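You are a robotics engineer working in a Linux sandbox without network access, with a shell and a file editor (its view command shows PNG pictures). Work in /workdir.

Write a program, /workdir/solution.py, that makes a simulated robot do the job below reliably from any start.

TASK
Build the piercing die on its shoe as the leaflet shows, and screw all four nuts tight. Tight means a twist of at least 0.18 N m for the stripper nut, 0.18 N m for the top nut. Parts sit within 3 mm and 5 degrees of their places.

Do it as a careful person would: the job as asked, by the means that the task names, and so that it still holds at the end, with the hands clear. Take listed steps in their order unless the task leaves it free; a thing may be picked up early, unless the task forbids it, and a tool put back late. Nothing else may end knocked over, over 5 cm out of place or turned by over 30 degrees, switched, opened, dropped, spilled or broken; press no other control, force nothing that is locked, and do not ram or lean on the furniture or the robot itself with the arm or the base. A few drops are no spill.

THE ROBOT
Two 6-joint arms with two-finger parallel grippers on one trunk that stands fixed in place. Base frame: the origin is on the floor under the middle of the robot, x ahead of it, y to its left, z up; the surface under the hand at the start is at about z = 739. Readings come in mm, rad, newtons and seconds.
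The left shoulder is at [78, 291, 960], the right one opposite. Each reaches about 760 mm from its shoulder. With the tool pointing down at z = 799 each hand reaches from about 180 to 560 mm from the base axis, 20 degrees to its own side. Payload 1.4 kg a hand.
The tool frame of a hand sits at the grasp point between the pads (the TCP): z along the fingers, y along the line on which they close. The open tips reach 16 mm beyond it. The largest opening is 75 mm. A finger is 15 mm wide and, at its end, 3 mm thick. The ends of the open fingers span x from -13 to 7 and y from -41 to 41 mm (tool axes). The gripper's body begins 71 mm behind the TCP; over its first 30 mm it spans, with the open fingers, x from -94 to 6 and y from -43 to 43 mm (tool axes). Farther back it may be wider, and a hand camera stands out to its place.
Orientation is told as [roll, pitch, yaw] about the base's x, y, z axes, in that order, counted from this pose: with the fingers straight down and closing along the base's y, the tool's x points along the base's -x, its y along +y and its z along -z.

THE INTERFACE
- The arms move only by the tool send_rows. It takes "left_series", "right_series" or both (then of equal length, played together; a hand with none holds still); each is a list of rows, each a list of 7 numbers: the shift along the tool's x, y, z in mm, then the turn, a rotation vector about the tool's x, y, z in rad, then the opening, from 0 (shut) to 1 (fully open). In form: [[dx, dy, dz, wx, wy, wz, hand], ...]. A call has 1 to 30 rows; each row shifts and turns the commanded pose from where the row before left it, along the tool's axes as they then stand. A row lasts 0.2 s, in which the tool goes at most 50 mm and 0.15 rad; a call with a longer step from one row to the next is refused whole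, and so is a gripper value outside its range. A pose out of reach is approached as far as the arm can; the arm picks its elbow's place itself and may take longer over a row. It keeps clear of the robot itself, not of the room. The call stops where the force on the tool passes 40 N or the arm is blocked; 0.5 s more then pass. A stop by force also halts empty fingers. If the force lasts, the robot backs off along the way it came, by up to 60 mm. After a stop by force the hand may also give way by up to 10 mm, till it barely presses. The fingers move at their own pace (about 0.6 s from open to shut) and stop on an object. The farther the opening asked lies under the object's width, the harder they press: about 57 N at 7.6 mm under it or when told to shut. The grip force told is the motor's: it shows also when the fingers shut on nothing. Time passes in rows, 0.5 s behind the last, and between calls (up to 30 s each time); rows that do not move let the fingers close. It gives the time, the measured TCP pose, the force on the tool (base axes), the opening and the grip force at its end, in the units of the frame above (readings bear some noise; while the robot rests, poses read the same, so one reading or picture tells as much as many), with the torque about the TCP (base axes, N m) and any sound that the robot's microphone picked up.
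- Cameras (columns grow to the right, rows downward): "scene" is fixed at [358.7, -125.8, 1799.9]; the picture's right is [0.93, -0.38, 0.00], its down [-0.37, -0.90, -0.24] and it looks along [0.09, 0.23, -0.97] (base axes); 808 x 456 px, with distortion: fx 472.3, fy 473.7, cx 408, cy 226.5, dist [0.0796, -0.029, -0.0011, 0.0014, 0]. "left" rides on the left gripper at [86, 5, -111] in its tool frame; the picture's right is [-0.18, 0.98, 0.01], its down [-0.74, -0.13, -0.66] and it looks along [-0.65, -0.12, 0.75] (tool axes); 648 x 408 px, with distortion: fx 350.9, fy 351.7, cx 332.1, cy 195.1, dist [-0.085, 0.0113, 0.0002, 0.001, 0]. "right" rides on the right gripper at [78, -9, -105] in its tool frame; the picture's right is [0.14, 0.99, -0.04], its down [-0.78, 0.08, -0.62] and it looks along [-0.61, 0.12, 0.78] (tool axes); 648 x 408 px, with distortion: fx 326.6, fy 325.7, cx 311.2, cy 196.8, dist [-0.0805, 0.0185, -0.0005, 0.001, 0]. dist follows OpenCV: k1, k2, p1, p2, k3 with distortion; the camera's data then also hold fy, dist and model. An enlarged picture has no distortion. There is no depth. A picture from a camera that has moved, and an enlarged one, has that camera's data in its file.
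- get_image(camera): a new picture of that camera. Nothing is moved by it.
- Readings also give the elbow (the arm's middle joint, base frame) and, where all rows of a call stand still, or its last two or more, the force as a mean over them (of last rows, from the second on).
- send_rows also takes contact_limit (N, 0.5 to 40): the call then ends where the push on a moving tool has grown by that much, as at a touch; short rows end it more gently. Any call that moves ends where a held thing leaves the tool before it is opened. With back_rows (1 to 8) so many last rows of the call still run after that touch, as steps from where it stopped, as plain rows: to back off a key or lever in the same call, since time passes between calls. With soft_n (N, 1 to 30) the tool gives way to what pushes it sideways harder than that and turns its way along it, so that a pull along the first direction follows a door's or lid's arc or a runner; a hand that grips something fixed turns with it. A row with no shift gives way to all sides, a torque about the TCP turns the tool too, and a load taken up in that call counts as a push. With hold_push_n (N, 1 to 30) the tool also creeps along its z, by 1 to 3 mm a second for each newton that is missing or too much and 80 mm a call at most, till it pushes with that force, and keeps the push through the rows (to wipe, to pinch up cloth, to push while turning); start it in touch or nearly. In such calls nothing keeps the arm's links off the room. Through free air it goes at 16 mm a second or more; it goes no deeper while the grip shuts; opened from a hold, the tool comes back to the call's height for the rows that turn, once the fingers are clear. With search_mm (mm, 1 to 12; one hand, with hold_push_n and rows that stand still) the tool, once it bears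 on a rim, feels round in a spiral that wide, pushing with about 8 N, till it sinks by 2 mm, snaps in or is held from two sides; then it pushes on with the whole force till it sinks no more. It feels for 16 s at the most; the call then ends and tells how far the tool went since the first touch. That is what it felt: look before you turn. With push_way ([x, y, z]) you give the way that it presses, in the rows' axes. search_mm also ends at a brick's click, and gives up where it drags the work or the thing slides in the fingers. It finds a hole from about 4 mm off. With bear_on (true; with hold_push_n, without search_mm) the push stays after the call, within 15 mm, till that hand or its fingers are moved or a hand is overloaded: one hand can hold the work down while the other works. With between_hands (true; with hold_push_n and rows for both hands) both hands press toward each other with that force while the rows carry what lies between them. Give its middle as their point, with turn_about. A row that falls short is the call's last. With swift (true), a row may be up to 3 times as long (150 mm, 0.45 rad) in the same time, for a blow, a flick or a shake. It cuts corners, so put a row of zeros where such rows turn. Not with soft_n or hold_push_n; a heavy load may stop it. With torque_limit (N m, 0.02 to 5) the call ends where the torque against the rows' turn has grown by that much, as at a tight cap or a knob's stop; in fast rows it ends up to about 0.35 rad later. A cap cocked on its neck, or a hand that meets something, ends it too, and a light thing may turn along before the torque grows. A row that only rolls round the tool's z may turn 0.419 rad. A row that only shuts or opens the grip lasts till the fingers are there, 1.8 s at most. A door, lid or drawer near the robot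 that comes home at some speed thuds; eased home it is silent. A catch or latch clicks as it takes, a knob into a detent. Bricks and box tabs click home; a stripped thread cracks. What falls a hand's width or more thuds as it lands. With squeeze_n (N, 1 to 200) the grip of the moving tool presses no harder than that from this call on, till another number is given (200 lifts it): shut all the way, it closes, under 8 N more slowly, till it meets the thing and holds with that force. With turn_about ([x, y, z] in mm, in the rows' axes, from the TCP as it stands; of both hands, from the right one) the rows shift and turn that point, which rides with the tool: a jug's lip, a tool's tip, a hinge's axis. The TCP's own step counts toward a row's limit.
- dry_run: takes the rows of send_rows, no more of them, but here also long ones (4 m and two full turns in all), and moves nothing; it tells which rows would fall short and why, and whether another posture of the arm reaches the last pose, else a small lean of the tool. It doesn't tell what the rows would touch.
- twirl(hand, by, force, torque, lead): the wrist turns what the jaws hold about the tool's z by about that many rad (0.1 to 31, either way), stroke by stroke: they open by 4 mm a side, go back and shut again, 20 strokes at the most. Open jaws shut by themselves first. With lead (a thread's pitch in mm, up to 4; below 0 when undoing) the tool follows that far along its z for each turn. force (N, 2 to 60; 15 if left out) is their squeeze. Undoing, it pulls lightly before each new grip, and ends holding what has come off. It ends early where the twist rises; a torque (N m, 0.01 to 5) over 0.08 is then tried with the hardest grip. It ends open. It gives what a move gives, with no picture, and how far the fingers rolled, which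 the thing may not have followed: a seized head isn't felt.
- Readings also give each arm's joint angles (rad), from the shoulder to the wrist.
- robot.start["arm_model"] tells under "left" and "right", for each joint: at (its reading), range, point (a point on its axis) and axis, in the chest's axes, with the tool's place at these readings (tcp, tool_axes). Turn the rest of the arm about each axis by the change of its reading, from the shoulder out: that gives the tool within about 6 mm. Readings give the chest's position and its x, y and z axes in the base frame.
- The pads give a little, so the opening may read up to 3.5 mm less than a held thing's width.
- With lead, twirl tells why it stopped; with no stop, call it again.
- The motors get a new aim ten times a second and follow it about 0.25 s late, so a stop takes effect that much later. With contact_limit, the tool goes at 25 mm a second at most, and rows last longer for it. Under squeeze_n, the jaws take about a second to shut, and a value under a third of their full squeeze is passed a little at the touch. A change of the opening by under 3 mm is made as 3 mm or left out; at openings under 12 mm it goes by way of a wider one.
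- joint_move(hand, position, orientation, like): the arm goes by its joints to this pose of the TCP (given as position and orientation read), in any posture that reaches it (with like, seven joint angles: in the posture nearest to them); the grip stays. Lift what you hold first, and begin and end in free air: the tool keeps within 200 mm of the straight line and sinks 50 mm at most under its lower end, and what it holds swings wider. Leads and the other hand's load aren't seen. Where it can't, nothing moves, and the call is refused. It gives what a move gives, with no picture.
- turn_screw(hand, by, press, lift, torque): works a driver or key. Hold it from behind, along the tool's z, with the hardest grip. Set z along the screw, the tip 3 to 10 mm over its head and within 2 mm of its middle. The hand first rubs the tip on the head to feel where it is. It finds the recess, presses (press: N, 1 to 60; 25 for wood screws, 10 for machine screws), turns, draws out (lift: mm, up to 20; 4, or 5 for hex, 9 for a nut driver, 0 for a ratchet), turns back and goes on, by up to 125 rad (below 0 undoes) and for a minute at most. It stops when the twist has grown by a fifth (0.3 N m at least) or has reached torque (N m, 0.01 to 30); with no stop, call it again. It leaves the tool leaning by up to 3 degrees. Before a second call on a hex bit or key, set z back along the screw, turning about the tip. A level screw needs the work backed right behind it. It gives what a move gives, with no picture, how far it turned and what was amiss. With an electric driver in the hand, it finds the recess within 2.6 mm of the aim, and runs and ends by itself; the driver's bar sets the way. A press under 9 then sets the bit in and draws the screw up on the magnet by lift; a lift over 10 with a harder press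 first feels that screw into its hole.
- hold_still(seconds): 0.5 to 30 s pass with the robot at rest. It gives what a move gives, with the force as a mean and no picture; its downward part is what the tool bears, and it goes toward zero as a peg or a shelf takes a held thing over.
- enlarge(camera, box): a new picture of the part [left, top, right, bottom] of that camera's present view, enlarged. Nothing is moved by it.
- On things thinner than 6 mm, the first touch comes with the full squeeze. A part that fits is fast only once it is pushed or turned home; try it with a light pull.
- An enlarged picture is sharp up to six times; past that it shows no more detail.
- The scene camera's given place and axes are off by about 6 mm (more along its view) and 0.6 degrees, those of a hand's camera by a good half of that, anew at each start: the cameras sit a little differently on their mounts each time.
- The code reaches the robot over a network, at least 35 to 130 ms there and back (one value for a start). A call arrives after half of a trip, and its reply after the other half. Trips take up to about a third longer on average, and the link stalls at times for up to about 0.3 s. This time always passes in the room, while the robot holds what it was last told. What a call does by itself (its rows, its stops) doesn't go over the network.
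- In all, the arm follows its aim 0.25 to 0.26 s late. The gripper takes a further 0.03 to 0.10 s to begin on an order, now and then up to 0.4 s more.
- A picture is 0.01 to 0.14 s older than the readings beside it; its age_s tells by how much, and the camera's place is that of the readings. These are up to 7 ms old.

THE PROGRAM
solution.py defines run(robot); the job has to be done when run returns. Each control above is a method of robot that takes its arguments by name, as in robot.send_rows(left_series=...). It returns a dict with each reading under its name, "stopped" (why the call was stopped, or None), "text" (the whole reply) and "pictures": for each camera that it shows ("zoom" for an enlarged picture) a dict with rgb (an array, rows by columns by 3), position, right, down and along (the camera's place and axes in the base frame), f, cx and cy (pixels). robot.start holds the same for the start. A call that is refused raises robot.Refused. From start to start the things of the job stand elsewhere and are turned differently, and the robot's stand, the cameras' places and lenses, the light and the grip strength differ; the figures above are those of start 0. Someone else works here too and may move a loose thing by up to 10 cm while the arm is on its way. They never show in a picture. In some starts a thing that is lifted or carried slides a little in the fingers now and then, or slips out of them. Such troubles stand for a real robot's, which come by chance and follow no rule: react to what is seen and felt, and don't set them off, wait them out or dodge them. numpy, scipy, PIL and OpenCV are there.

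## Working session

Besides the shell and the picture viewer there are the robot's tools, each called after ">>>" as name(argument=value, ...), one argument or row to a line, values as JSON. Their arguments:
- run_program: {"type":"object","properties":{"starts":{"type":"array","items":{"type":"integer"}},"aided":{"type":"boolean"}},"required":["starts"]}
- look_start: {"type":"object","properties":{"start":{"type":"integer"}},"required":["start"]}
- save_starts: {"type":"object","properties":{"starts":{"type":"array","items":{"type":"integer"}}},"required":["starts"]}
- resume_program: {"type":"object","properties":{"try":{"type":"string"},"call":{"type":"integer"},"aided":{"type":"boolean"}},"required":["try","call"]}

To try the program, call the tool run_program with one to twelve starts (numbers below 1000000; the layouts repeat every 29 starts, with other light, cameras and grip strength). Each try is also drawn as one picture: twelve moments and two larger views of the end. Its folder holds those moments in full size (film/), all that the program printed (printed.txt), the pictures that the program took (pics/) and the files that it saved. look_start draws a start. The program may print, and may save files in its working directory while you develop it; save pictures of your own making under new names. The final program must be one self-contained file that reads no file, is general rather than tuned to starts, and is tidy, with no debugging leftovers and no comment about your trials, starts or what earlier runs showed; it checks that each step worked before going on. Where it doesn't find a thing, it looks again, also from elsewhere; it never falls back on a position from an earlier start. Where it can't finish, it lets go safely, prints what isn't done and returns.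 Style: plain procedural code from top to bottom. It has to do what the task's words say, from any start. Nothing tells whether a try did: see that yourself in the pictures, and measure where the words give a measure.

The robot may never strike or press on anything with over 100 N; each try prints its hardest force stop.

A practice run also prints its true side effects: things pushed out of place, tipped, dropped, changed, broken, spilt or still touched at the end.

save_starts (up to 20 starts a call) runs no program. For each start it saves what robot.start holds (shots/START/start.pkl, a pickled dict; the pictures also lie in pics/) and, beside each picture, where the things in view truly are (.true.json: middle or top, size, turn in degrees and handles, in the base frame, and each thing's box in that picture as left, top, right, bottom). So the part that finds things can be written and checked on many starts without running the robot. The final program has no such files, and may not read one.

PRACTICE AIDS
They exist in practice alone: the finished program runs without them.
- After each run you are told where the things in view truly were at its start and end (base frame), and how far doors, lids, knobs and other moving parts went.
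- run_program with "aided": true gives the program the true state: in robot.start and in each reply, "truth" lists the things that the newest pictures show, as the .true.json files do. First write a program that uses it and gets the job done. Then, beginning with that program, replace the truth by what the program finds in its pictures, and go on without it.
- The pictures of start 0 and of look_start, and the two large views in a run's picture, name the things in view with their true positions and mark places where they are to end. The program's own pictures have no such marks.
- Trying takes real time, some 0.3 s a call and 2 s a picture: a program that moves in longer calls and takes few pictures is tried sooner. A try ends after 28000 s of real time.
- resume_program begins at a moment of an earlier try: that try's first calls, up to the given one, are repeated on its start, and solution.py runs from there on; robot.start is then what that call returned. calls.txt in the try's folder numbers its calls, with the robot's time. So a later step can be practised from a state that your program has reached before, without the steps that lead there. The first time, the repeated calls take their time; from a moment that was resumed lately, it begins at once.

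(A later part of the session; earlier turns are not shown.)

```bash
cd /workdir && ls runs | tail -12 && wc -l src/*.py dev/hooks.py && for s in 0 1 3 5 9 12 19; do echo "== $s"; grep -E "RAISE|SEEK|height|DONE" runs/033_start$s/log.txt | tail -8 | cut -c1-220; done
```

```text
032_start1
032_start12
032_start19
032_start3
033_start0
033_start1
033_start12
033_start17
033_start19
033_start3
033_start5
033_start9
   102 src/10_base.py
   111 src/20_parts.py
   247 src/30_arm.py
   297 src/40_vision.py
   158 src/50_calib.py
   313 src/55_survey.py
   164 src/60_plan.py
   384 src/70_handle.py
   109 src/80_job.py
   135 dev/hooks.py
  2020 total
== 0
[449 613] SEEK stripper nut stripper nut(533,109,41.3 y124 l0)
[513 749] RAISE seek Unfinished a stripper nut is not to be found at seek 313
[513 749] SEEK stripper nut stripper nut(533,109,41.3 y124 l0)
[571 877] RAISE seek Unfinished a stripper nut is not to be found at seek 313
[571 877] SEEK stripper nut stripper nut(533,109,41.3 y124 l0)
[631 1013] RAISE seek Unfinished a stripper nut is not to be found at seek 313
[631 1013] SEEK stripper nut stripper nut(533,109,41.3 y124 l0)
[693 1151] RAISE seek Unfinished a stripper nut is not to be found at seek 313
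== 1
[512 742] SEEK stripper nut stripper nut(303,-64,0.0 y-0 l0)
[576 898] RAISE seek Unfinished a stripper nut is not to be found at seek 313
[576 898] SEEK stripper nut stripper nut(303,-64,0.0 y-0 l0)
[644 1057] RAISE seek Unfinished a stripper nut is not to be found at seek 313
[644 1057] SEEK stripper nut stripper nut(303,-64,0.0 y-0 l0)
[720 1235] RAISE seek Unfinished a stripper nut is not to be found at seek 313
[720 1235] SEEK stripper nut stripper nut(303,-64,0.0 y-0 l0)
[788 1404] RAISE seek Unfinished a stripper nut is not to be found at seek 313
== 3
[515 728] SEEK stripper nut stripper nut(500,69,40.7 y104 l0)
[575 872] RAISE seek Unfinished a stripper nut is not to be found at seek 313
[575 872] SEEK stripper nut stripper nut(500,69,40.7 y104 l0)
[635 1014] RAISE seek Unfinished a stripper nut is not to be found at seek 313
[635 1014] SEEK stripper nut stripper nut(500,69,40.7 y104 l0)
[691 1142] RAISE seek Unfinished a stripper nut is not to be found at seek 313
[691 1142] SEEK stripper nut stripper nut(500,69,40.7 y104 l0)
[747 1269] RAISE seek Unfinished a stripper nut is not to be found at seek 313
== 5
[677 972] SEEK stripper nut stripper nut(364,-99,13.7 y0 l1)
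[741 1110] RAISE seek Unfinished a stripper nut is not to be found at seek 313
[741 1110] SEEK stripper nut stripper nut(364,-99,13.7 y0 l1)
[809 1252] RAISE seek Unfinished a stripper nut is not to be found at seek 313
[809 1252] SEEK stripper nut stripper nut(364,-99,13.7 y0 l1)
[871 1386] RAISE seek Unfinished a stripper nut is not to be found at seek 313
[871 1386] SEEK stripper nut stripper nut(364,-99,13.7 y0 l1)
[933 1526] RAISE seek Unfinished a stripper nut is not to be found at seek 313
== 9
[571 828] SEEK stripper nut stripper nut(364,1,43.0 y32 l1)
[627 977] RAISE seek Unfinished a stripper nut is not to be found at seek 313
[627 977] SEEK stripper nut stripper nut(364,1,43.0 y32 l1)
[683 1123] RAISE seek Unfinished a stripper nut is not to be found at seek 313
[683 1123] SEEK stripper nut stripper nut(364,1,43.0 y32 l1)
[741 1272] RAISE seek Unfinished a stripper nut is not to be found at seek 313
[741 1272] SEEK stripper nut stripper nut(364,1,43.0 y32 l1)
[803 1428] RAISE seek Unfinished a stripper nut is not to be found at seek 313
== 12
[368 496] SEEK stripper nut stripper nut(345,-466,-2.4 y0 l0)
[430 612] RAISE seek Unfinished a stripper nut is not to be found at seek 313
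[430 612] SEEK stripper nut stripper nut(345,-466,-2.4 y0 l0)
[488 721] RAISE seek Unfinished a stripper nut is not to be found at seek 313
[488 721] SEEK stripper nut stripper nut(345,-466,-2.4 y0 l0)
[550 836] RAISE seek Unfinished a stripper nut is not to be found at seek 313
[550 836] SEEK stripper nut stripper nut(345,-466,-2.4 y0 l0)
[608 952] RAISE seek Unfinished a stripper nut is not to be found at seek 313
== 19
[404 584] SEEK stripper nut stripper nut(401,-119,2.1 y0 l0)
[478 739] RAISE seek Unfinished a stripper nut is not to be found at seek 313
[478 739] SEEK stripper nut stripper nut(401,-119,2.1 y0 l0)
[548 886] RAISE seek Unfinished a stripper nut is not to be found at seek 313
[548 886] SEEK stripper nut stripper nut(401,-119,2.1 y0 l0)
[618 1045] RAISE seek Unfinished a stripper nut is not to be found at seek 313
[618 1045] SEEK stripper nut stripper nut(401,-119,2.1 y0 l0)
[688 1205] RAISE seek Unfinished a stripper nut is not to be found at seek 313
```

```bash
cd /workdir && cat src/70_handle.py
```

```text
# --------------------------------------------------------- handling parts

HOME = 1.7


def steer(arm, goal, tolerance=1.5, tries=3):
    """Brings the tool itself, not only its aim, to a goal nearby; gives how far off it stays."""
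    for attempt in range(tries):
        miss = difference(arm.pose, goal)
        if length(miss[:3]) < tolerance and length(miss[3:]) < .012 * tolerance or attempt and length(arm.force) > 25:
            break
        glide(arm, stepped(arm.aim, miss * (.7 if attempt else 1)))
    return length(difference(arm.pose, goal)[:3])


def lower(arm, distance, step=4.):
    glide(arm, shifted(arm.aim, -distance * UP), step, rest=2)


def push_of(arm):
    return arm.force[2] - arm.tare


def ease(arm, force):
    """Takes back the push on the work till it is at most that."""
    for _ in range(4):
        if push_of(arm) > force:
            lower(arm, -max(2, (push_of(arm) - force + 2) / 1.5))


def rise_clear(arm):
    """Draws the fingers straight up till they are over all that stands near them."""
    tip = carry(arm.aim, TIP)
    tops = [top_of(thing) for thing in world.things if length((middle_of(thing) - tip)[:2]) < thing.shape.radius + 40]
    glide(arm, within_reach(arm, shifted(arm.aim, (max(tops + [tip[2]]) + 20 - tip[2]) * UP)))


def let_go(arm, gap=7.):
    arm.held = None
    ease(arm, 5)
    set_grip(arm, arm.width + gap)


def clear_enough(fit, thing):
    """Whether a fit shows the thing; bright rods mirror their surroundings and show less of their outline."""
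    return fit.count > 12 and fit.share > (.22 if thing.kind in RACKS else .38)


def measure(arm, thing, spread, reach):
    """Looks for a thing near its expected pose and fits its edges."""
    view = look_at(arm, thing, box_corners(thing, reach + 2))
    starts = [search_picture(view, thing, reach, depths=[depth]) for depth in ((1, .97, 1.03) if reach > 10 else (1,))]
    return max((fit_thing([view], thing, spread, start=start) for start in starts), key=lambda fit: fit.share)


def locate(arm, thing, reach):
    """Measures a thing that lies free."""
    found = measure(arm, thing, [reach, reach, 3, 1e-4, 1e-4, .1], reach)
    if not clear_enough(found, thing):
        raise Missing(thing)
    thing.pose = found.pose


def grip_part(grasp):
    """Brings the fingers round a part by sight and shuts them."""
    arm, thing = grasp.arm, grasp.thing
    park(other_arm(arm))
    over = top_of(thing) - carry(thing.pose @ grasp.frame, TIP)[2]
    arm.grip = grasp.opening
    travel(arm, shifted(thing.pose @ grasp.frame, (over + 30) * UP))
    for reach, height in ((22, over + 5), (5, 0)):
        locate(arm, thing, reach)
        steer(arm, within_reach(arm, shifted(thing.pose @ grasp.frame, height * UP)), 2.5)
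    with suppress(Missing):
        locate(arm, thing, 5)
    if steer(arm, thing.pose @ grasp.frame, 1.4, 8) > 3:
        rise_clear(arm)
        raise Unfinished('the fingers do not get round the %s' % thing.kind)
    hold = inverse(arm.pose) @ thing.pose
    set_grip(arm, 0, squeeze_n=200)
    if not -5 < arm.opening - grasp.width < 2 or arm.opening < .5 * grasp.width:
        set_grip(arm, grasp.opening)
        rise_clear(arm)
        raise Missing(thing)
    arm.held, arm.hold, arm.width, arm.tare = thing, between_pads(hold, grasp), grasp.width, 0.


def lift_part(arm):
    glide(arm, shifted(arm.aim, lift_for(arm.held) * UP), 8, rest=2)
    check_hold(arm)


def between_pads(hold, grasp):
    """A part's pose in the tool's frame once the pads have closed on it and lined it up."""
    point = carry(grasp.frame, TIP)
    normal = hold[:3, :3] @ grasp.frame[:3, 1]
    hold = turned(hold, np.cross(normal, [0, 1, 0]), carry(hold, point))
    return shifted(hold, [0, -carry(hold, point)[1], 0])


def eye_of(arm):
    return (arm.pose @ arm.mount)[:3, 3]


def hold_at(arm, pose):
    arm.hold, arm.held.pose = inverse(arm.pose) @ pose, pose


def check_hold(arm, free=True):
    """Looks at the held part and takes note where it has slid or swung in the fingers; more widely if it hangs free."""
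    thing, expected, pads = arm.held, arm.held.pose, arm.pose @ frame([0, 0, 12])
    view = look_at(arm, thing, box_corners(thing, 8))
    found = fit_thing([view], thing, [.7, .7, .7, .01, .015, .01], start=search_picture(view, thing, 4 if free else 1.5), about=pads)
    for swung in (0, -.12, .12, -.25, .25) if free and found.share < .55 else ():
        thing.pose = turned(expected, swung * pads[:3, 1], pads[:3, 3])
        other = fit_thing([view], thing, [2, .7, 2, .02, .06, .02], start=search_picture(view, thing, 9), about=pads)
        if other.share > found.share + .06 and other.count > .7 * found.count:
            found = other
    thing.pose = expected
    ends = carry(inverse(expected), box_corners(thing))
    before, after = (carry(pose, ends) - eye_of(arm) for pose in (expected, found.pose))
    if clear_enough(found, thing) and length(np.cross(after, unit(before))).max() > .5:
        sight = unit(pads[:3, 3] - eye_of(arm))
        slid = carry(found.pose @ inverse(expected), pads[:3, 3]) - pads[:3, 3]
        hold_at(arm, shifted(found.pose, -(.8 if free else 1) * (slid @ sight) * sight))


def set_down(arm, goal):
    """Lowers the held part onto the bench till it bears, and lets go."""
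    thing = arm.held
    lowest = carry(goal @ inverse(thing.pose), box_corners(thing))[:, 2].min()
    travel(arm, shifted(goal @ inverse(arm.hold), (world.table + 14 - lowest) * UP))
    lower(arm, 3)
    arm.tare = arm.force[2]
    for _ in range(9):
        if push_of(arm) < 5:
            lower(arm, 4)
    check_hold(arm)
    if lean_of(thing.pose) < .2:
        hold_at(arm, level(thing.pose))
    let_go(arm, 18)
    rise_clear(arm)


def sight_die(arm, base, reach=7.):
    """Measures the part that the next one goes on, and with it all that is built so far."""
    move_die(base, level(base.pose))
    found = measure(arm, base, [reach, reach, 3, .006, .006, .004 * reach], reach)
    if clear_enough(found, base):
        move_die(base, found.pose)
    return clear_enough(found, base)


def reach_die(arm, base, goal):
    """Takes the hand to a pose, given as a function, from which it sees the die; seeks the die if it does not."""
    for _ in range(2):
        travel(arm, goal())
        if sight_die(arm, base, 18):
            return
        find_die(base, arm)
    raise Unfinished('the %s does not show from the hand' % base.kind)


def approach(arm, base, entry):
    """Carries the held part over its place, by way of stops at the side if it hides the die."""
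    over = lambda: shifted(level(base.pose) @ entry @ inverse(arm.hold), 18 * UP)
    aside = 60 * (arm.held.shape.radius > 40) * np.sign(over()[:3, 1] @ (SHOULDERS[arm.hand] - over()[:3, 3]))
    reach_die(arm, base, lambda: over() @ frame([0, aside, 0]))
    check_hold(arm)
    if aside:
        steer(arm, over() @ frame([0, .6 * aside, 0]), tries=1)
        sight_die(arm, base)


def peck(arm, line, top, bottom, sway):
    """Lifts the part to a height on a line and sets it down along it, taking up the arm's slack from one side."""
    side = sway * np.cross(UP, unit((line[:3, 3] - SHOULDERS[arm.hand]) * [1, 1, 0]))
    lifted = shifted(arm.aim, max(0, line[2, 3] + top - 2 - arm.aim[2, 3]) * UP)
    path = [arm.aim, lifted, shifted(line, top * UP + side), shifted(line, (top - 4) * UP), shifted(line, bottom * UP)]
    play(arm, paced(path, 6, .1), 2)


def miss_of(arm, base, seat, free=False):
    """The move that would take the held part to its seat, by sight."""
    if not (sight_die(arm, base) or sight_die(arm, base, 18)):
        raise Unfinished('the %s is out of sight' % base.kind)
    check_hold(arm, free)
    return difference(arm.held.pose, base.pose @ seat)


def on_axis(arm, miss):
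    """A miss, with the doubt along the line of sight used to bring the part as near to its axis as may be."""
    sight = unit(arm.held.pose[:3, 3] - eye_of(arm))
    return miss[:3] - np.clip(miss[:2] @ sight[:2] / (sight[:2] @ sight[:2] + .01), -4, 4) * sight


def bear_down(arm, force, floor):
    """Lowers the hand till it pushes with a force; down to the floor, a height of the tool, the way should be free."""
    for _ in range(14):
        if push_of(arm) > force or arm.force[2] > 32 or arm.pose[2, 3] < floor - 12:
            break
        way = max(arm.pose[2, 3] - floor + 2, (force + 2 - push_of(arm)) / 1.8)
        lower(arm, np.clip(way, 2, 3 + (32 - max(push_of(arm), arm.force[2])) / 4))


def push_home(arm, base, seat, push):
    """Slides the held part down to its seat, no harder than it takes; gives what it still misses."""
    for force in sorted({min(push, limit) for limit in (10, 18, 28)}):
        if push_of(arm) < force - 3 or force == push:
            bear_down(arm, force, (base.pose @ seat @ inverse(arm.hold))[2, 3])
            ease(arm, 22)
            miss = miss_of(arm, base, seat)
            if -on_axis(arm, miss)[2] < HOME:
                break
    return miss


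def press_on_top(arm, thing, force):
    """Presses a part that was just let go home with the finger tips."""
    lower(arm, carry(arm.aim, TIP)[2] - top_of(thing) - 12, 8)
    set_grip(arm, arm.width / 2)
    arm.tare = arm.force[2]
    bear_down(arm, force, arm.pose[2, 3] - 12)
    ease(arm, 12)


def work_in(arm, base, seat, entry, push):
    """Sets the held part on its place again and again, corrected by sight, and slides it down wherever it sinks in.

    A nut is only set on the middle of its stud. Tells whether it worked.
    """
    thing, nut = arm.held, arm.held.kind.endswith('nut')
    line = stepped(base.pose @ seat @ inverse(arm.hold), difference(arm.pose, arm.aim))
    miss = difference(thing.pose, base.pose @ seat)
    if -miss[2] > entry + 4:
        peck(arm, line, entry + 16, entry + 7, 3)
        arm.tare = arm.force[2]
        miss = miss_of(arm, base, seat, True)
        line = shifted(line, (miss[2] + entry + 7) * UP)
    ledge = -miss[2] if -miss[2] < entry - 6 else entry
    depth, stalls = min(push, 10) / 2, 0
    for attempt in range(20):
        inside = ledge < entry
        gain = max(.4, 1 / (1 + attempt / 2), 1 - 2.5 / (length(miss[:2]) + .1))
        turn = gain * miss[3:] * [.5, .5, 0 if thing.shape.circular else 1]
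        shift = gain * miss[:3] * [1, 1, 0] / max(1, inside * length(miss[:2]) / 2)
        line = shifted(turned(line, turn, carry(line, arm.hold[:3, 3])), shift)
        wobble = inside * .012 * (attempt % 3) * np.array([np.cos(2.4 * attempt), np.sin(2.4 * attempt), 0])
        pivot = carry(line, arm.hold[:3, 3]) + (entry - ledge) * UP
        peck(arm, turned(line, wobble, pivot), ledge + (5 if inside else 8), ledge - depth, 0 if inside else 3)
        depth += np.clip((min(push, 10) - push_of(arm)) / 3, -2, 2)
        if push_of(arm) < min(push, 10) - 3.5:
            lower(arm, 3)
        miss = miss_of(arm, base, seat)
        aside, height = length(on_axis(arm, miss)[:2]), -on_axis(arm, miss)[2]
        if aside > 6:
            break
        if nut and length(miss[:2]) < 1.2 and push_of(arm) > 3 and abs(miss[2] + entry) < 2.5:
            return True
        if not nut and aside < 2 and (inside or max(height, -miss[2]) < entry - 1.7):
            miss = push_home(arm, base, seat, push)
            height = -on_axis(arm, miss)[2]
            if height < HOME + min(.25 * stalls, 1.5):
                return True
            ledge, stalls = height if height < entry - 6 else entry, stalls + 1
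        sight = thing.pose[:3, 3] - eye_of(arm)
        slide = miss[:3] - on_axis(arm, miss) if ledge < entry else (push_of(arm) > 2.5) * (miss[2] + entry - .3) * sight / sight[2]
        slide /= max(1, length(slide) / 4)
        hold_at(arm, shifted(thing.pose, .5 * slide))
        miss[:3] -= .75 * slide
    return False


def insert(arm, base, seat, entry, push):
    """Takes the held part over its place and works it in, afresh from above if that goes wrong."""
    for attempt in range(3):
        if attempt or length(difference(arm.held.pose, base.pose @ seat)[:2]) > 4:
            lift_part(arm)
            approach(arm, base, seat @ frame(entry * UP))
        with suppress(Unfinished):
            if work_in(arm, base, seat, entry, push):
                return
    raise Unfinished('the %s does not go onto its place' % arm.held.kind)


def height_on_axis(arm, thing, base, seat, highest):
    """Looks for a free part on the axis of its seat and gives how high over the seat it is."""
    thing.pose = base.pose @ seat
    corners = box_corners(thing, 8)
    view = look_at(arm, thing, np.vstack([corners, corners + highest * UP]))
    fits = [fit_thing([view], thing, [.1, .1, 30, .01, .01, .1], (2, 1.2, .8), shifted(thing.pose, rise * UP))
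            for rise in np.arange(0, highest + 1, 3)]
    found = max(fits, key=lambda fit: (fit.share - .2) * fit.count)
    offset = (inverse(thing.pose) @ found.pose)[:3, 3]
    if not clear_enough(found, thing) or length(offset[:2]) > 2.5:
        raise Missing(thing)
    thing.pose = found.pose
    return offset[2]


def inspect(arm, thing, base, seat, entry):
    """Makes sure, by a look from another side, that a part that was let go is home."""
    view_over(carry(base.pose @ seat, thing.shape.top * world.scale * UP), 55, .3, arm, .9)
    if not sight_die(arm, base, 12):
        find_die(base, arm)
    try:
        height = height_on_axis(arm, thing, base, seat, 9)
    except Missing:
        height = np.inf
    if height > 2.3 and height_on_axis(arm, thing, base, seat, entry + 3) > 2.3:
        raise Unfinished('the %s does not go home' % thing.kind)


# -------------------------------------------------------------------- nuts

PITCH = 1.
TIGHT = .28


def swing(arm, nut, angle, sink=0., pace=.2):
    """Turns the hand about a nut's axis."""
    axis = nut.pose[:3, 3] + (arm.aim - arm.pose)[:3, 3]
    parts = gentle(3 + int(abs(angle) / pace))
    play(arm, [shifted(turned(arm.aim, part * angle * UP, axis), -part * sink * UP) for part in parts], 1, swift=True)


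def start_nut(arm, base, seat, entry, push):
    """Sets the held nut on its stud and turns it till it holds against a light pull."""
    nut = arm.held
    for _ in range(6):
        insert(arm, base, seat, entry, push)
        angles = np.arange(.1, 2.6, .1)
        poses = np.array([turned(arm.pose, -angle * UP, nut.pose[:3, 3]) for angle in angles])
        sweep = max(.8, .1 * np.cumprod(np.isfinite(pose_costs(arm, poses, arm.width, 0, obstacles(nut)))).sum() - .1)
        swing(arm, nut, -min(sweep, 1.6), pace=.12)
        lower(arm, -3 - max(0, push_of(arm)) / 1.5)
        miss = on_axis(arm, miss_of(arm, base, seat))
        if -miss[2] < entry + 1 and length(miss[:2]) < 1.5:
            lower(arm, 3)
            return
    raise Unfinished('the %s does not take its thread' % nut.kind)


def stroke(arm, nut, sweep, squeeze, pace):
    """Grips a nut, turns it clockwise and lets go; gives the twist at the end."""
    set_grip(arm, 0, 1, squeeze_n=squeeze)
    if abs(arm.opening - arm.width + 1) < 4:
        swing(arm, nut, -sweep, PITCH * sweep / (2 * np.pi), pace)
    twist = arm.torque[2]
    set_grip(arm, arm.width + 10, 1)
    return twist


def screw_down(nut, base, seat, entry):
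    """Runs a started nut down to its seat with a light grip and tightens it with a hard one; gives the hand that did it."""
    plan = best_strokes(nut)
    if plan.sweep < .6:
        raise Unfinished('there is no room to turn the %s' % nut.kind)
    arm, height, twists = plan.arm, entry - 1, []
    park(other_arm(arm))
    arm.width = nut.shape.grips[0][3] * world.scale
    arm.grip = arm.width + 10
    start = lambda: shifted(plan.frame, carry(base.pose @ seat, height * UP))
    reach_die(arm, base, lambda: shifted(start(), 25 * UP))
    steer(arm, shifted(start(), 15 * UP), 2)
    snug = False
    try:
        for _ in range(int(80 / plan.sweep)):
            sight_die(arm, base)
            seen = height_on_axis(arm, nut, base, seat, entry + 2)
            height = np.clip(height + .3 * (seen - height), 0, entry)
            steer(arm, turned(start(), snug * (.7 - plan.sweep) * UP, nut.pose[:3, 3]), 2.2)
            twist = stroke(arm, nut, .55, 60, .08) if snug else stroke(arm, nut, plan.sweep, 30, .2)
            twists.append(twist)
            twist -= np.clip(np.median(twists), 0, .08)
            if snug and twist > TIGHT and seen < 3:
                return arm
            snug, height = twist > .14, max(0, height - PITCH * plan.sweep / (2 * np.pi))
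            back = (yaw_of(start()) - yaw_of(arm.pose) + .5) % (2 * np.pi) - .5
            swing(arm, nut, back + snug * (.7 - plan.sweep), pace=.25)
    finally:
        rise_clear(arm)
    raise Unfinished('the %s does not come tight' % nut.kind)
```

```bash
cd /workdir && cat src/80_job.py && cat dev/hooks.py
```

```text
# ----------------------------------------------------------------- the job

def shift_part(grasp):
    grip_part(grasp)
    lift_part(grasp.arm)
    set_down(grasp.arm, grasp.goal)


def choose_grasp(kind, goal, rise):
    """The best grasp on a loose part of a kind; one that has fallen over is first stood up, one that lies awkwardly brought nearer."""
    for thing in loose(kind):
        if lean_of(thing.pose) > .6:
            tumble = thing.shape.waist and best_tumble(thing)
            if not tumble:
                raise Unfinished('a fallen %s cannot be stood up' % kind)
            shift_part(tumble)
            raise Missing(thing)
    for _ in range(3):
        on_die = [thing for thing in loose(kind) if beside(carry(inverse(world.shoe.pose), middle_of(thing)), solids_of(world.shoe)[0]) < 5]
        things = on_die or loose(kind)
        grasps = [grasp for grasp in (best_grasp(thing, goal, rise) for thing in things) if grasp]
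        best = min(grasps, key=lambda grasp: grasp.cost, default=None)
        if best and best.cost < 9 + world.variety:
            break
        relays = [grasp for grasp in (best_relay(thing, goal, rise) for thing in things) if grasp]
        relay = min(relays, key=lambda grasp: grasp.cost, default=None)
        if not relay or best and best.cost < relay.cost + (10 if kind in RACKS else 3):
            break
        shift_part(relay)
        best = None
    if not best:
        raise Unfinished('no %s can be reached' % kind)
    return best


def fit_part(step, place):
    """Takes a part to its place on the die, screws it tight if it is a nut, and checks that it is home."""
    base = fitted(step.base)[0]
    home = frame(np.array([place, 0, step.home]) * world.scale)
    entry = (step.entry - step.home) * world.scale
    grasp = choose_grasp(step.kind, shifted(level(base.pose) @ home, step.short * UP), entry - step.short + 14)
    arm, thing = grasp.arm, grasp.thing
    seat = shifted(inverse(level(base.pose)) @ grasp.goal, -step.short * UP)
    nut, miss = step.kind.endswith('nut'), difference(thing.pose, base.pose @ seat)
    if not (nut and length(miss[:2]) < 4 and -miss[2] < entry - 2):
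        grip_part(grasp)
        try:
            (start_nut if nut else insert)(arm, base, shifted(seat, step.short * UP), entry - step.short, step.push)
            let_go(arm)
            if step.short:
                press_on_top(arm, thing, step.push)
        except Missing:
            if length(difference(thing.pose, base.pose @ seat)[:2]) > 10:
                raise
            let_go(arm)
        rise_clear(arm)
    if nut:
        arm = screw_down(thing, base, seat, entry)
    inspect(arm, thing, base, seat, entry)
    thing.seat = base.seat @ seat


def empty_hands():
    for arm in arms.values():
        if arm.held:
            set_down(arm, best_spot(arm))


def build(step, place):
    """Fits a part, seeking it when it is lost and trying in other ways when that fails."""
    lost, failures, trouble = None, 0, Unfinished('the %s keeps getting lost' % step.kind)
    for _ in range(24):
        world.variety = min(2. * failures, 4.)
        try:
            empty_hands()
            if lacking(step.kind) and (lost or not loose(step.kind)):
                seek(step.kind, lost)
            lost = None
            return fit_part(step, place)
        except Missing as missing:
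            lost = missing.args[0]
            world.things = obstacles(lost)
            failures += .2
        except Unfinished as failure:
            trouble, failures = failure, failures + 1
            if failures > 5:
                break
    raise trouble


def run(robot):
    start_up(robot)
    try:
        get_bearings()
        survey()
        for step in STEPS:
            base = fitted(step.base)[0]
            for place in sorted(step.places, key=lambda x: -carry(base.pose, [x, 0, 0])[0]):
                build(step, place)
        print('The die is built and its four nuts are tight.')
    except (Unfinished, robot.Refused) as trouble:
        left = ['%d x %s' % (len(step.places) - len(fitted(step.kind)), step.kind) for step in STEPS if len(fitted(step.kind)) < len(step.places)]
        print('Stopped because %s. Not fitted: %s.' % (trouble, ', '.join(left)))
    with suppress(Unfinished, Missing, robot.Refused):
        empty_hands()
    for arm in arms.values():
        with suppress(Unfinished, Missing, robot.Refused):
            park(arm)
# development hooks: logging, truth, pictures
import glob,pickle,time,os,sys,traceback
for _f in sorted(glob.glob(SRC+'/*.py')): exec(compile(open(_f).read(),_f,'exec'))
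np.set_printoptions(precision=2,suppress=True,linewidth=200)
from PIL import Image
D=Record(calls=0,log=None,truth={},clock=0,npic=0,save=True,t0=time.time(),lastreply=None,verbose=False)
def log(*a):
    if D.log is None: D.log=open('log.txt','w')
    print('[%d %.0f]'%(D.calls,D.clock),*[round(float(x),2) if isinstance(x,(float,np.floating)) else x for x in a],file=D.log,flush=True)
def deg(d): return np.r_[d[:3],np.degrees(d[3:])]
STD=('stopped','text','clock','chest position','chest axes','pictures','truth','arm_model')
class Wrap:
    def __init__(s,r): s.r=r;s.start=r.start;s.Refused=r.Refused
    def __getattr__(s,n):
        def f(**k):
            D.calls+=1
            if time.time()-D.t0>getattr(D,'limit',1e9): raise RuntimeError('dev time limit')
            r=getattr(s.r,n)(**k)
            D.clock=r.get('clock',D.clock)
            if 'truth' in r: D.truth=r['truth']
            ex={a:b for a,b in r.items() if a not in STD and not a.startswith(('left_','right_')) and 'joints allow' not in a}
            if 'left_position' in r: D.lastreply=r
            if r.get('stopped') or (ex and n not in('enlarge','get_image')): log('  !',n,r.get('stopped'),ex)
            return r
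        return f
def draw(view,edges):
    im=(255*(view.rgb/255.)**.7).astype(np.uint8)
    for p in edges:
        q=np.round(p).astype(int)
        if 0<=q[0]<im.shape[1]-1 and 0<=q[1]<im.shape[0]-1: im[q[1]:q[1]+2,q[0]:q[0]+2]=(255,0,255)
    return im
def sheet(ims,name,cols=3):
    ims=[cv2.resize(i,ims[0].shape[1::-1]) for i in ims]
    while len(ims)%cols: ims.append(ims[0]*0)
    Image.fromarray(np.vstack([np.hstack(ims[i:i+cols]) for i in range(0,len(ims),cols)])).save(name)
def snap(view,edges,label):
    D.npic+=1
    if D.save:
        os.makedirs('dbg',exist_ok=True)
        im=draw(view,edges);cv2.putText(im,'%d %s'%(D.npic,label),(4,14),0,.5,(255,255,0),1)
        cv2.imwrite('dbg/%04d.jpg'%D.npic,im[...,::-1],[1,88])
    return D.npic
_fit_thing=fit_thing
def fit_thing(views,thing,spread,*a,**k):
    f=_fit_thing(views,thing,spread,*a,**k)
    if getattr(D,'quiet',0): return f
    ids=[]
    for v in views:
        p,w=visible_edges(v,thing,f.pose,obstacles(thing),2.)
        ids.append(snap(v,edge_pixels(v,f.pose,p,w)[0] if len(p) else [],'%s %.2f'%(thing.kind,f.share)))
    log('   fit',ids,thing.kind,'share',f.share,f.count,'d',deg(difference(thing.pose,f.pose)))
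    return f
_sight_fingers=sight_fingers
def sight_fingers(arm,views):
    f=_sight_fingers(arm,views)
    ids=[snap(v,edge_pixels(v,f.pose,*finger_edges(v.opening))[0],'fingers') for v in views]
    for v in views: v.levels={}
    if D.verbose: pickle.dump(views,open('fingers_%s.pkl'%arm.hand,'wb'))
    log('fingers',arm.hand,ids,f.share,f.pose[:3,3],np.sqrt(np.diag(f.covariance))[:3]);return f
def checkpoint(name):
    w={k:v for k,v in vars(world).items() if k!='robot'}
    pickle.dump((w,arms),open('state_%s.pkl'%name,'wb'));log('CHECKPOINT',name,'call',D.calls)
def restore(robot,path):
    w,a=pickle.load(open(path,'rb'));vars(world).update(w,robot=robot);arms.update(a);cv2.setNumThreads(1)
def truth_pose(t): return upright(t['centre'][:2]+[t['foot_top_z'][0]],np.radians(t['yaw']))
def truth_things(tr):
    L=[new_thing(t['name'].replace('die shoe','shoe'),truth_pose(t)) for t in tr]
    for k in('guide pillar','headed punch'):
        a,b=[t.pose[:3,3] for t in L if t.kind==k]
        L.append(new_thing('rack',upright(np.r_[(a+b)[:2]/2,L[0].pose[2,3]],np.arctan2(*(a-b)[1::-1]))))
    return L
def guarded(f):
    def run(robot):
        try: f(Wrap(robot))
        except Exception: log(traceback.format_exc());print('EXC',traceback.format_exc().splitlines()[-1])
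        log('end cpu',time.process_time(),'wall',time.time()-D.t0,'MB',__import__('resource').getrusage(0).ru_maxrss//1000)
    return run

def wrap(name,after=None,before=None,quiet=False):
    inner=globals()[name]
    def f(*a,**k):
        if before: before(*a,**k)
        n=D.calls;t=time.process_time();D.quiet=getattr(D,'quiet',0)+quiet
        try: r=inner(*a,**k)
        except (Missing,Unfinished) as e:
            if not hasattr(e,'told'):
                e.told=1;tb=traceback.extract_tb(e.__traceback__)[-1]
                log('RAISE',name,type(e).__name__,getattr(e.args[0],'kind',e.args[0]),'at',tb.name,tb.lineno)
            raise
        finally: D.quiet-=quiet
        D.n=D.calls-n;D.cpu=time.process_time()-t
        if after: after(r,*a,**k)
        return r
    globals()[name]=f
def show(view,thing,label):
    p,w=visible_edges(view,thing,thing.pose,obstacles(thing),2.)
    return snap(view,edge_pixels(view,thing.pose,p,w)[0] if len(p) else [],label)
def brief(t): return '%s(%.0f,%.0f,%.1f y%.0f l%.0f)'%(t.kind,*t.pose[:2,3],t.pose[2,3]-world.table,np.degrees(yaw_of(t.pose)),np.degrees(lean_of(t.pose)))
def tool(p): return '(%.0f,%.0f,%.0f y%.0f t%.0f)'%(*p[:3,3],np.degrees(yaw_of(p)),np.degrees(np.pi-lean_of(p)))
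def _keep(v,*a,**k): D.view=v
wrap('look_at',_keep)
wrap('travel',lambda r,arm,goal:log('   travel',arm.hand,tool(goal),'miss',deg(difference(goal,arm.pose)).round(1)))
wrap('steer',lambda r,arm,goal,*a,**k:log('   steer',D.n,deg(difference(goal,arm.pose)).round(1)))
wrap('match_die',lambda r,view,base:log('match_die',r,brief(base),show(view,base,'match'),'cpu',D.cpu),quiet=True)
wrap('proposals',quiet=True)
wrap('merged',lambda r,f:r and log('cand',r[0].kind,' '.join('%s w%.0f s%.3f'%(brief(t)[len(t.kind):],t.worth,t.size) for t in r[:5])))
wrap('lying_about',lambda r,view,kind,*a:log('lying',[brief(t) for t in r],show(view,r[0],'lying') if r else snap(view,[],'none')))
wrap('height_on_axis',lambda r,arm,thing,*a:log('   height',r,show(D.view,thing,'height %.1f'%r)),quiet=True)
wrap('calibrate',lambda r,arm:log('CALIB',arm.hand,r,len(world.sightings),'off',np.degrees(arm.offset),'mount',deg(arm.mount_error),'k %.4f'%world.scale,'table',world.table,brief(world.shoe)))
wrap('survey',lambda r:(log('SURVEY',[brief(t) for t in world.things],'lacking',[s.kind for s in STEPS if lacking(s.kind)]),checkpoint('survey')))
wrap('seek',lambda r,kind,lost:log('SEEK found',brief(world.things[-1])),lambda kind,lost:log('SEEK',kind,lost and brief(lost)))
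wrap('find_die',None,lambda base,arm=None:log('FIND_DIE',base.kind))
wrap('grip_part',lambda r,g:log('  gripped',g.arm.opening,'of',g.width,brief(g.thing)),
     lambda g:log('GRIP',brief(g.thing),g.arm.hand,'cost',g.cost,'take',tool(g.thing.pose@g.frame),'give',tool(g.goal@g.frame)))
wrap('press_on_top',lambda r,*a:log('  pressed',D.n))
wrap('bear_down',lambda r,arm,force,floor:log('   bear',D.n,force,push_of(arm),'over floor',arm.pose[2,3]-floor))
wrap('work_in',lambda r,*a:log('  WORK',r,D.n))
wrap('miss_of',lambda r,arm,base,seat,*a:log('  miss',deg(r).round(1),'axis',on_axis(arm,r).round(1),'push',push_of(arm)))
wrap('set_down',lambda r,arm,goal:log('  set down'),lambda arm,goal:log('SET_DOWN',goal[:3,3]))
wrap('insert',lambda r,*a:log('  inserted'))
wrap('start_nut',lambda r,*a:log('  nut started'))
wrap('stroke',lambda r,arm,nut,sweep,squeeze,pace:log('  stroke',sweep,squeeze,'twist %.3f'%r,'F',arm.force))
wrap('screw_down',lambda r,*a:log('  tight'))
wrap('inspect')
wrap('choose_grasp')
wrap('fit_part',lambda r,step,place:log('DONE',step.kind,place,'wall %.0f'%(time.time()-D.t0)),lambda step,place:log('FIT',step.kind,place))
wrap('build',lambda r,step,place:checkpoint('%d'%len(fitted())))
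job=run
def carry_on(robot,path,until=None):
    restore(robot,path)
    for step in STEPS:
        base=fitted(step.base)[0]
        for place in sorted(step.places,key=lambda x:-carry(base.pose,[x,0,0])[0])[len(fitted(step.kind)):]:
            if until and len(fitted())>=until: return
            build(step,place)
```

```bash
cd /workdir && for s in 0 1 12 19; do echo "== $s"; awk '/CHECKPOINT/{n++} n>=6' runs/033_start$s/log.txt | grep -vE "^\[[0-9 ]*\] (fit|measure|look)" | awk '/SEEK/{c++} c<2' | grep -E "FIT|GRIP|RAISE|WORK|DONE|SEEK|stroke|height|CHECK" | head -24 | cut -c1-200; done
```

```text
== 0
[349 433] CHECKPOINT 6 call 349
[349 433] FIT stripper nut 36
[349 433] GRIP stripper nut(344,101,0.0 y0 l0) left cost 2.56 take (344,103,755 y-110 t15) give (533,108,798 y14 t15)
[368 455]   WORK True 6
[381 474]    height 6.76 205
[385 482]   stroke 3.84 30 twist 0.040 F [ 0.76 -0.51  0.24]
[388 487] RAISE height_on_axis Missing stripper nut at height_on_axis 297
[389 488] SEEK stripper nut stripper nut(533,109,41.3 y124 l0)
[449 613] RAISE seek Unfinished a stripper nut is not to be found at seek 313
== 1
[436 577] CHECKPOINT 6 call 436
[436 577] FIT stripper nut 36
[436 577] GRIP stripper nut(303,-64,0.0 y-0 l0) left cost 1.32 take (303,-64,766 y-60 t5) give (484,61,810 y71 t5)
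[438 580] RAISE grip_part Missing stripper nut at locate 61
[438 580] SEEK stripper nut stripper nut(303,-64,0.0 y-0 l0)
[512 742] RAISE seek Unfinished a stripper nut is not to be found at seek 313
== 12
[302 376] CHECKPOINT 6 call 302
[302 376] FIT stripper nut 36
[302 376] GRIP stripper nut(344,-467,0.0 y0 l0) right cost 0.88 take (345,-466,759 y40 t0) give (406,-100,804 y127 t0)
[307 383] RAISE grip_part Missing stripper nut at locate 61
[307 383] SEEK stripper nut stripper nut(345,-466,-2.4 y0 l0)
[368 496] RAISE seek Unfinished a stripper nut is not to be found at seek 313
== 19
[328 427] CHECKPOINT 6 call 328
[328 427] FIT stripper nut 36
[328 427] GRIP stripper nut(392,-118,0.0 y0 l0) left cost 2.66 take (390,-116,760 y-50 t20) give (321,147,797 y60 t20)
[332 432] RAISE grip_part Missing stripper nut at locate 61
[332 432] SEEK stripper nut stripper nut(401,-119,2.1 y0 l0)
[404 584] RAISE seek Unfinished a stripper nut is not to be found at seek 313
```

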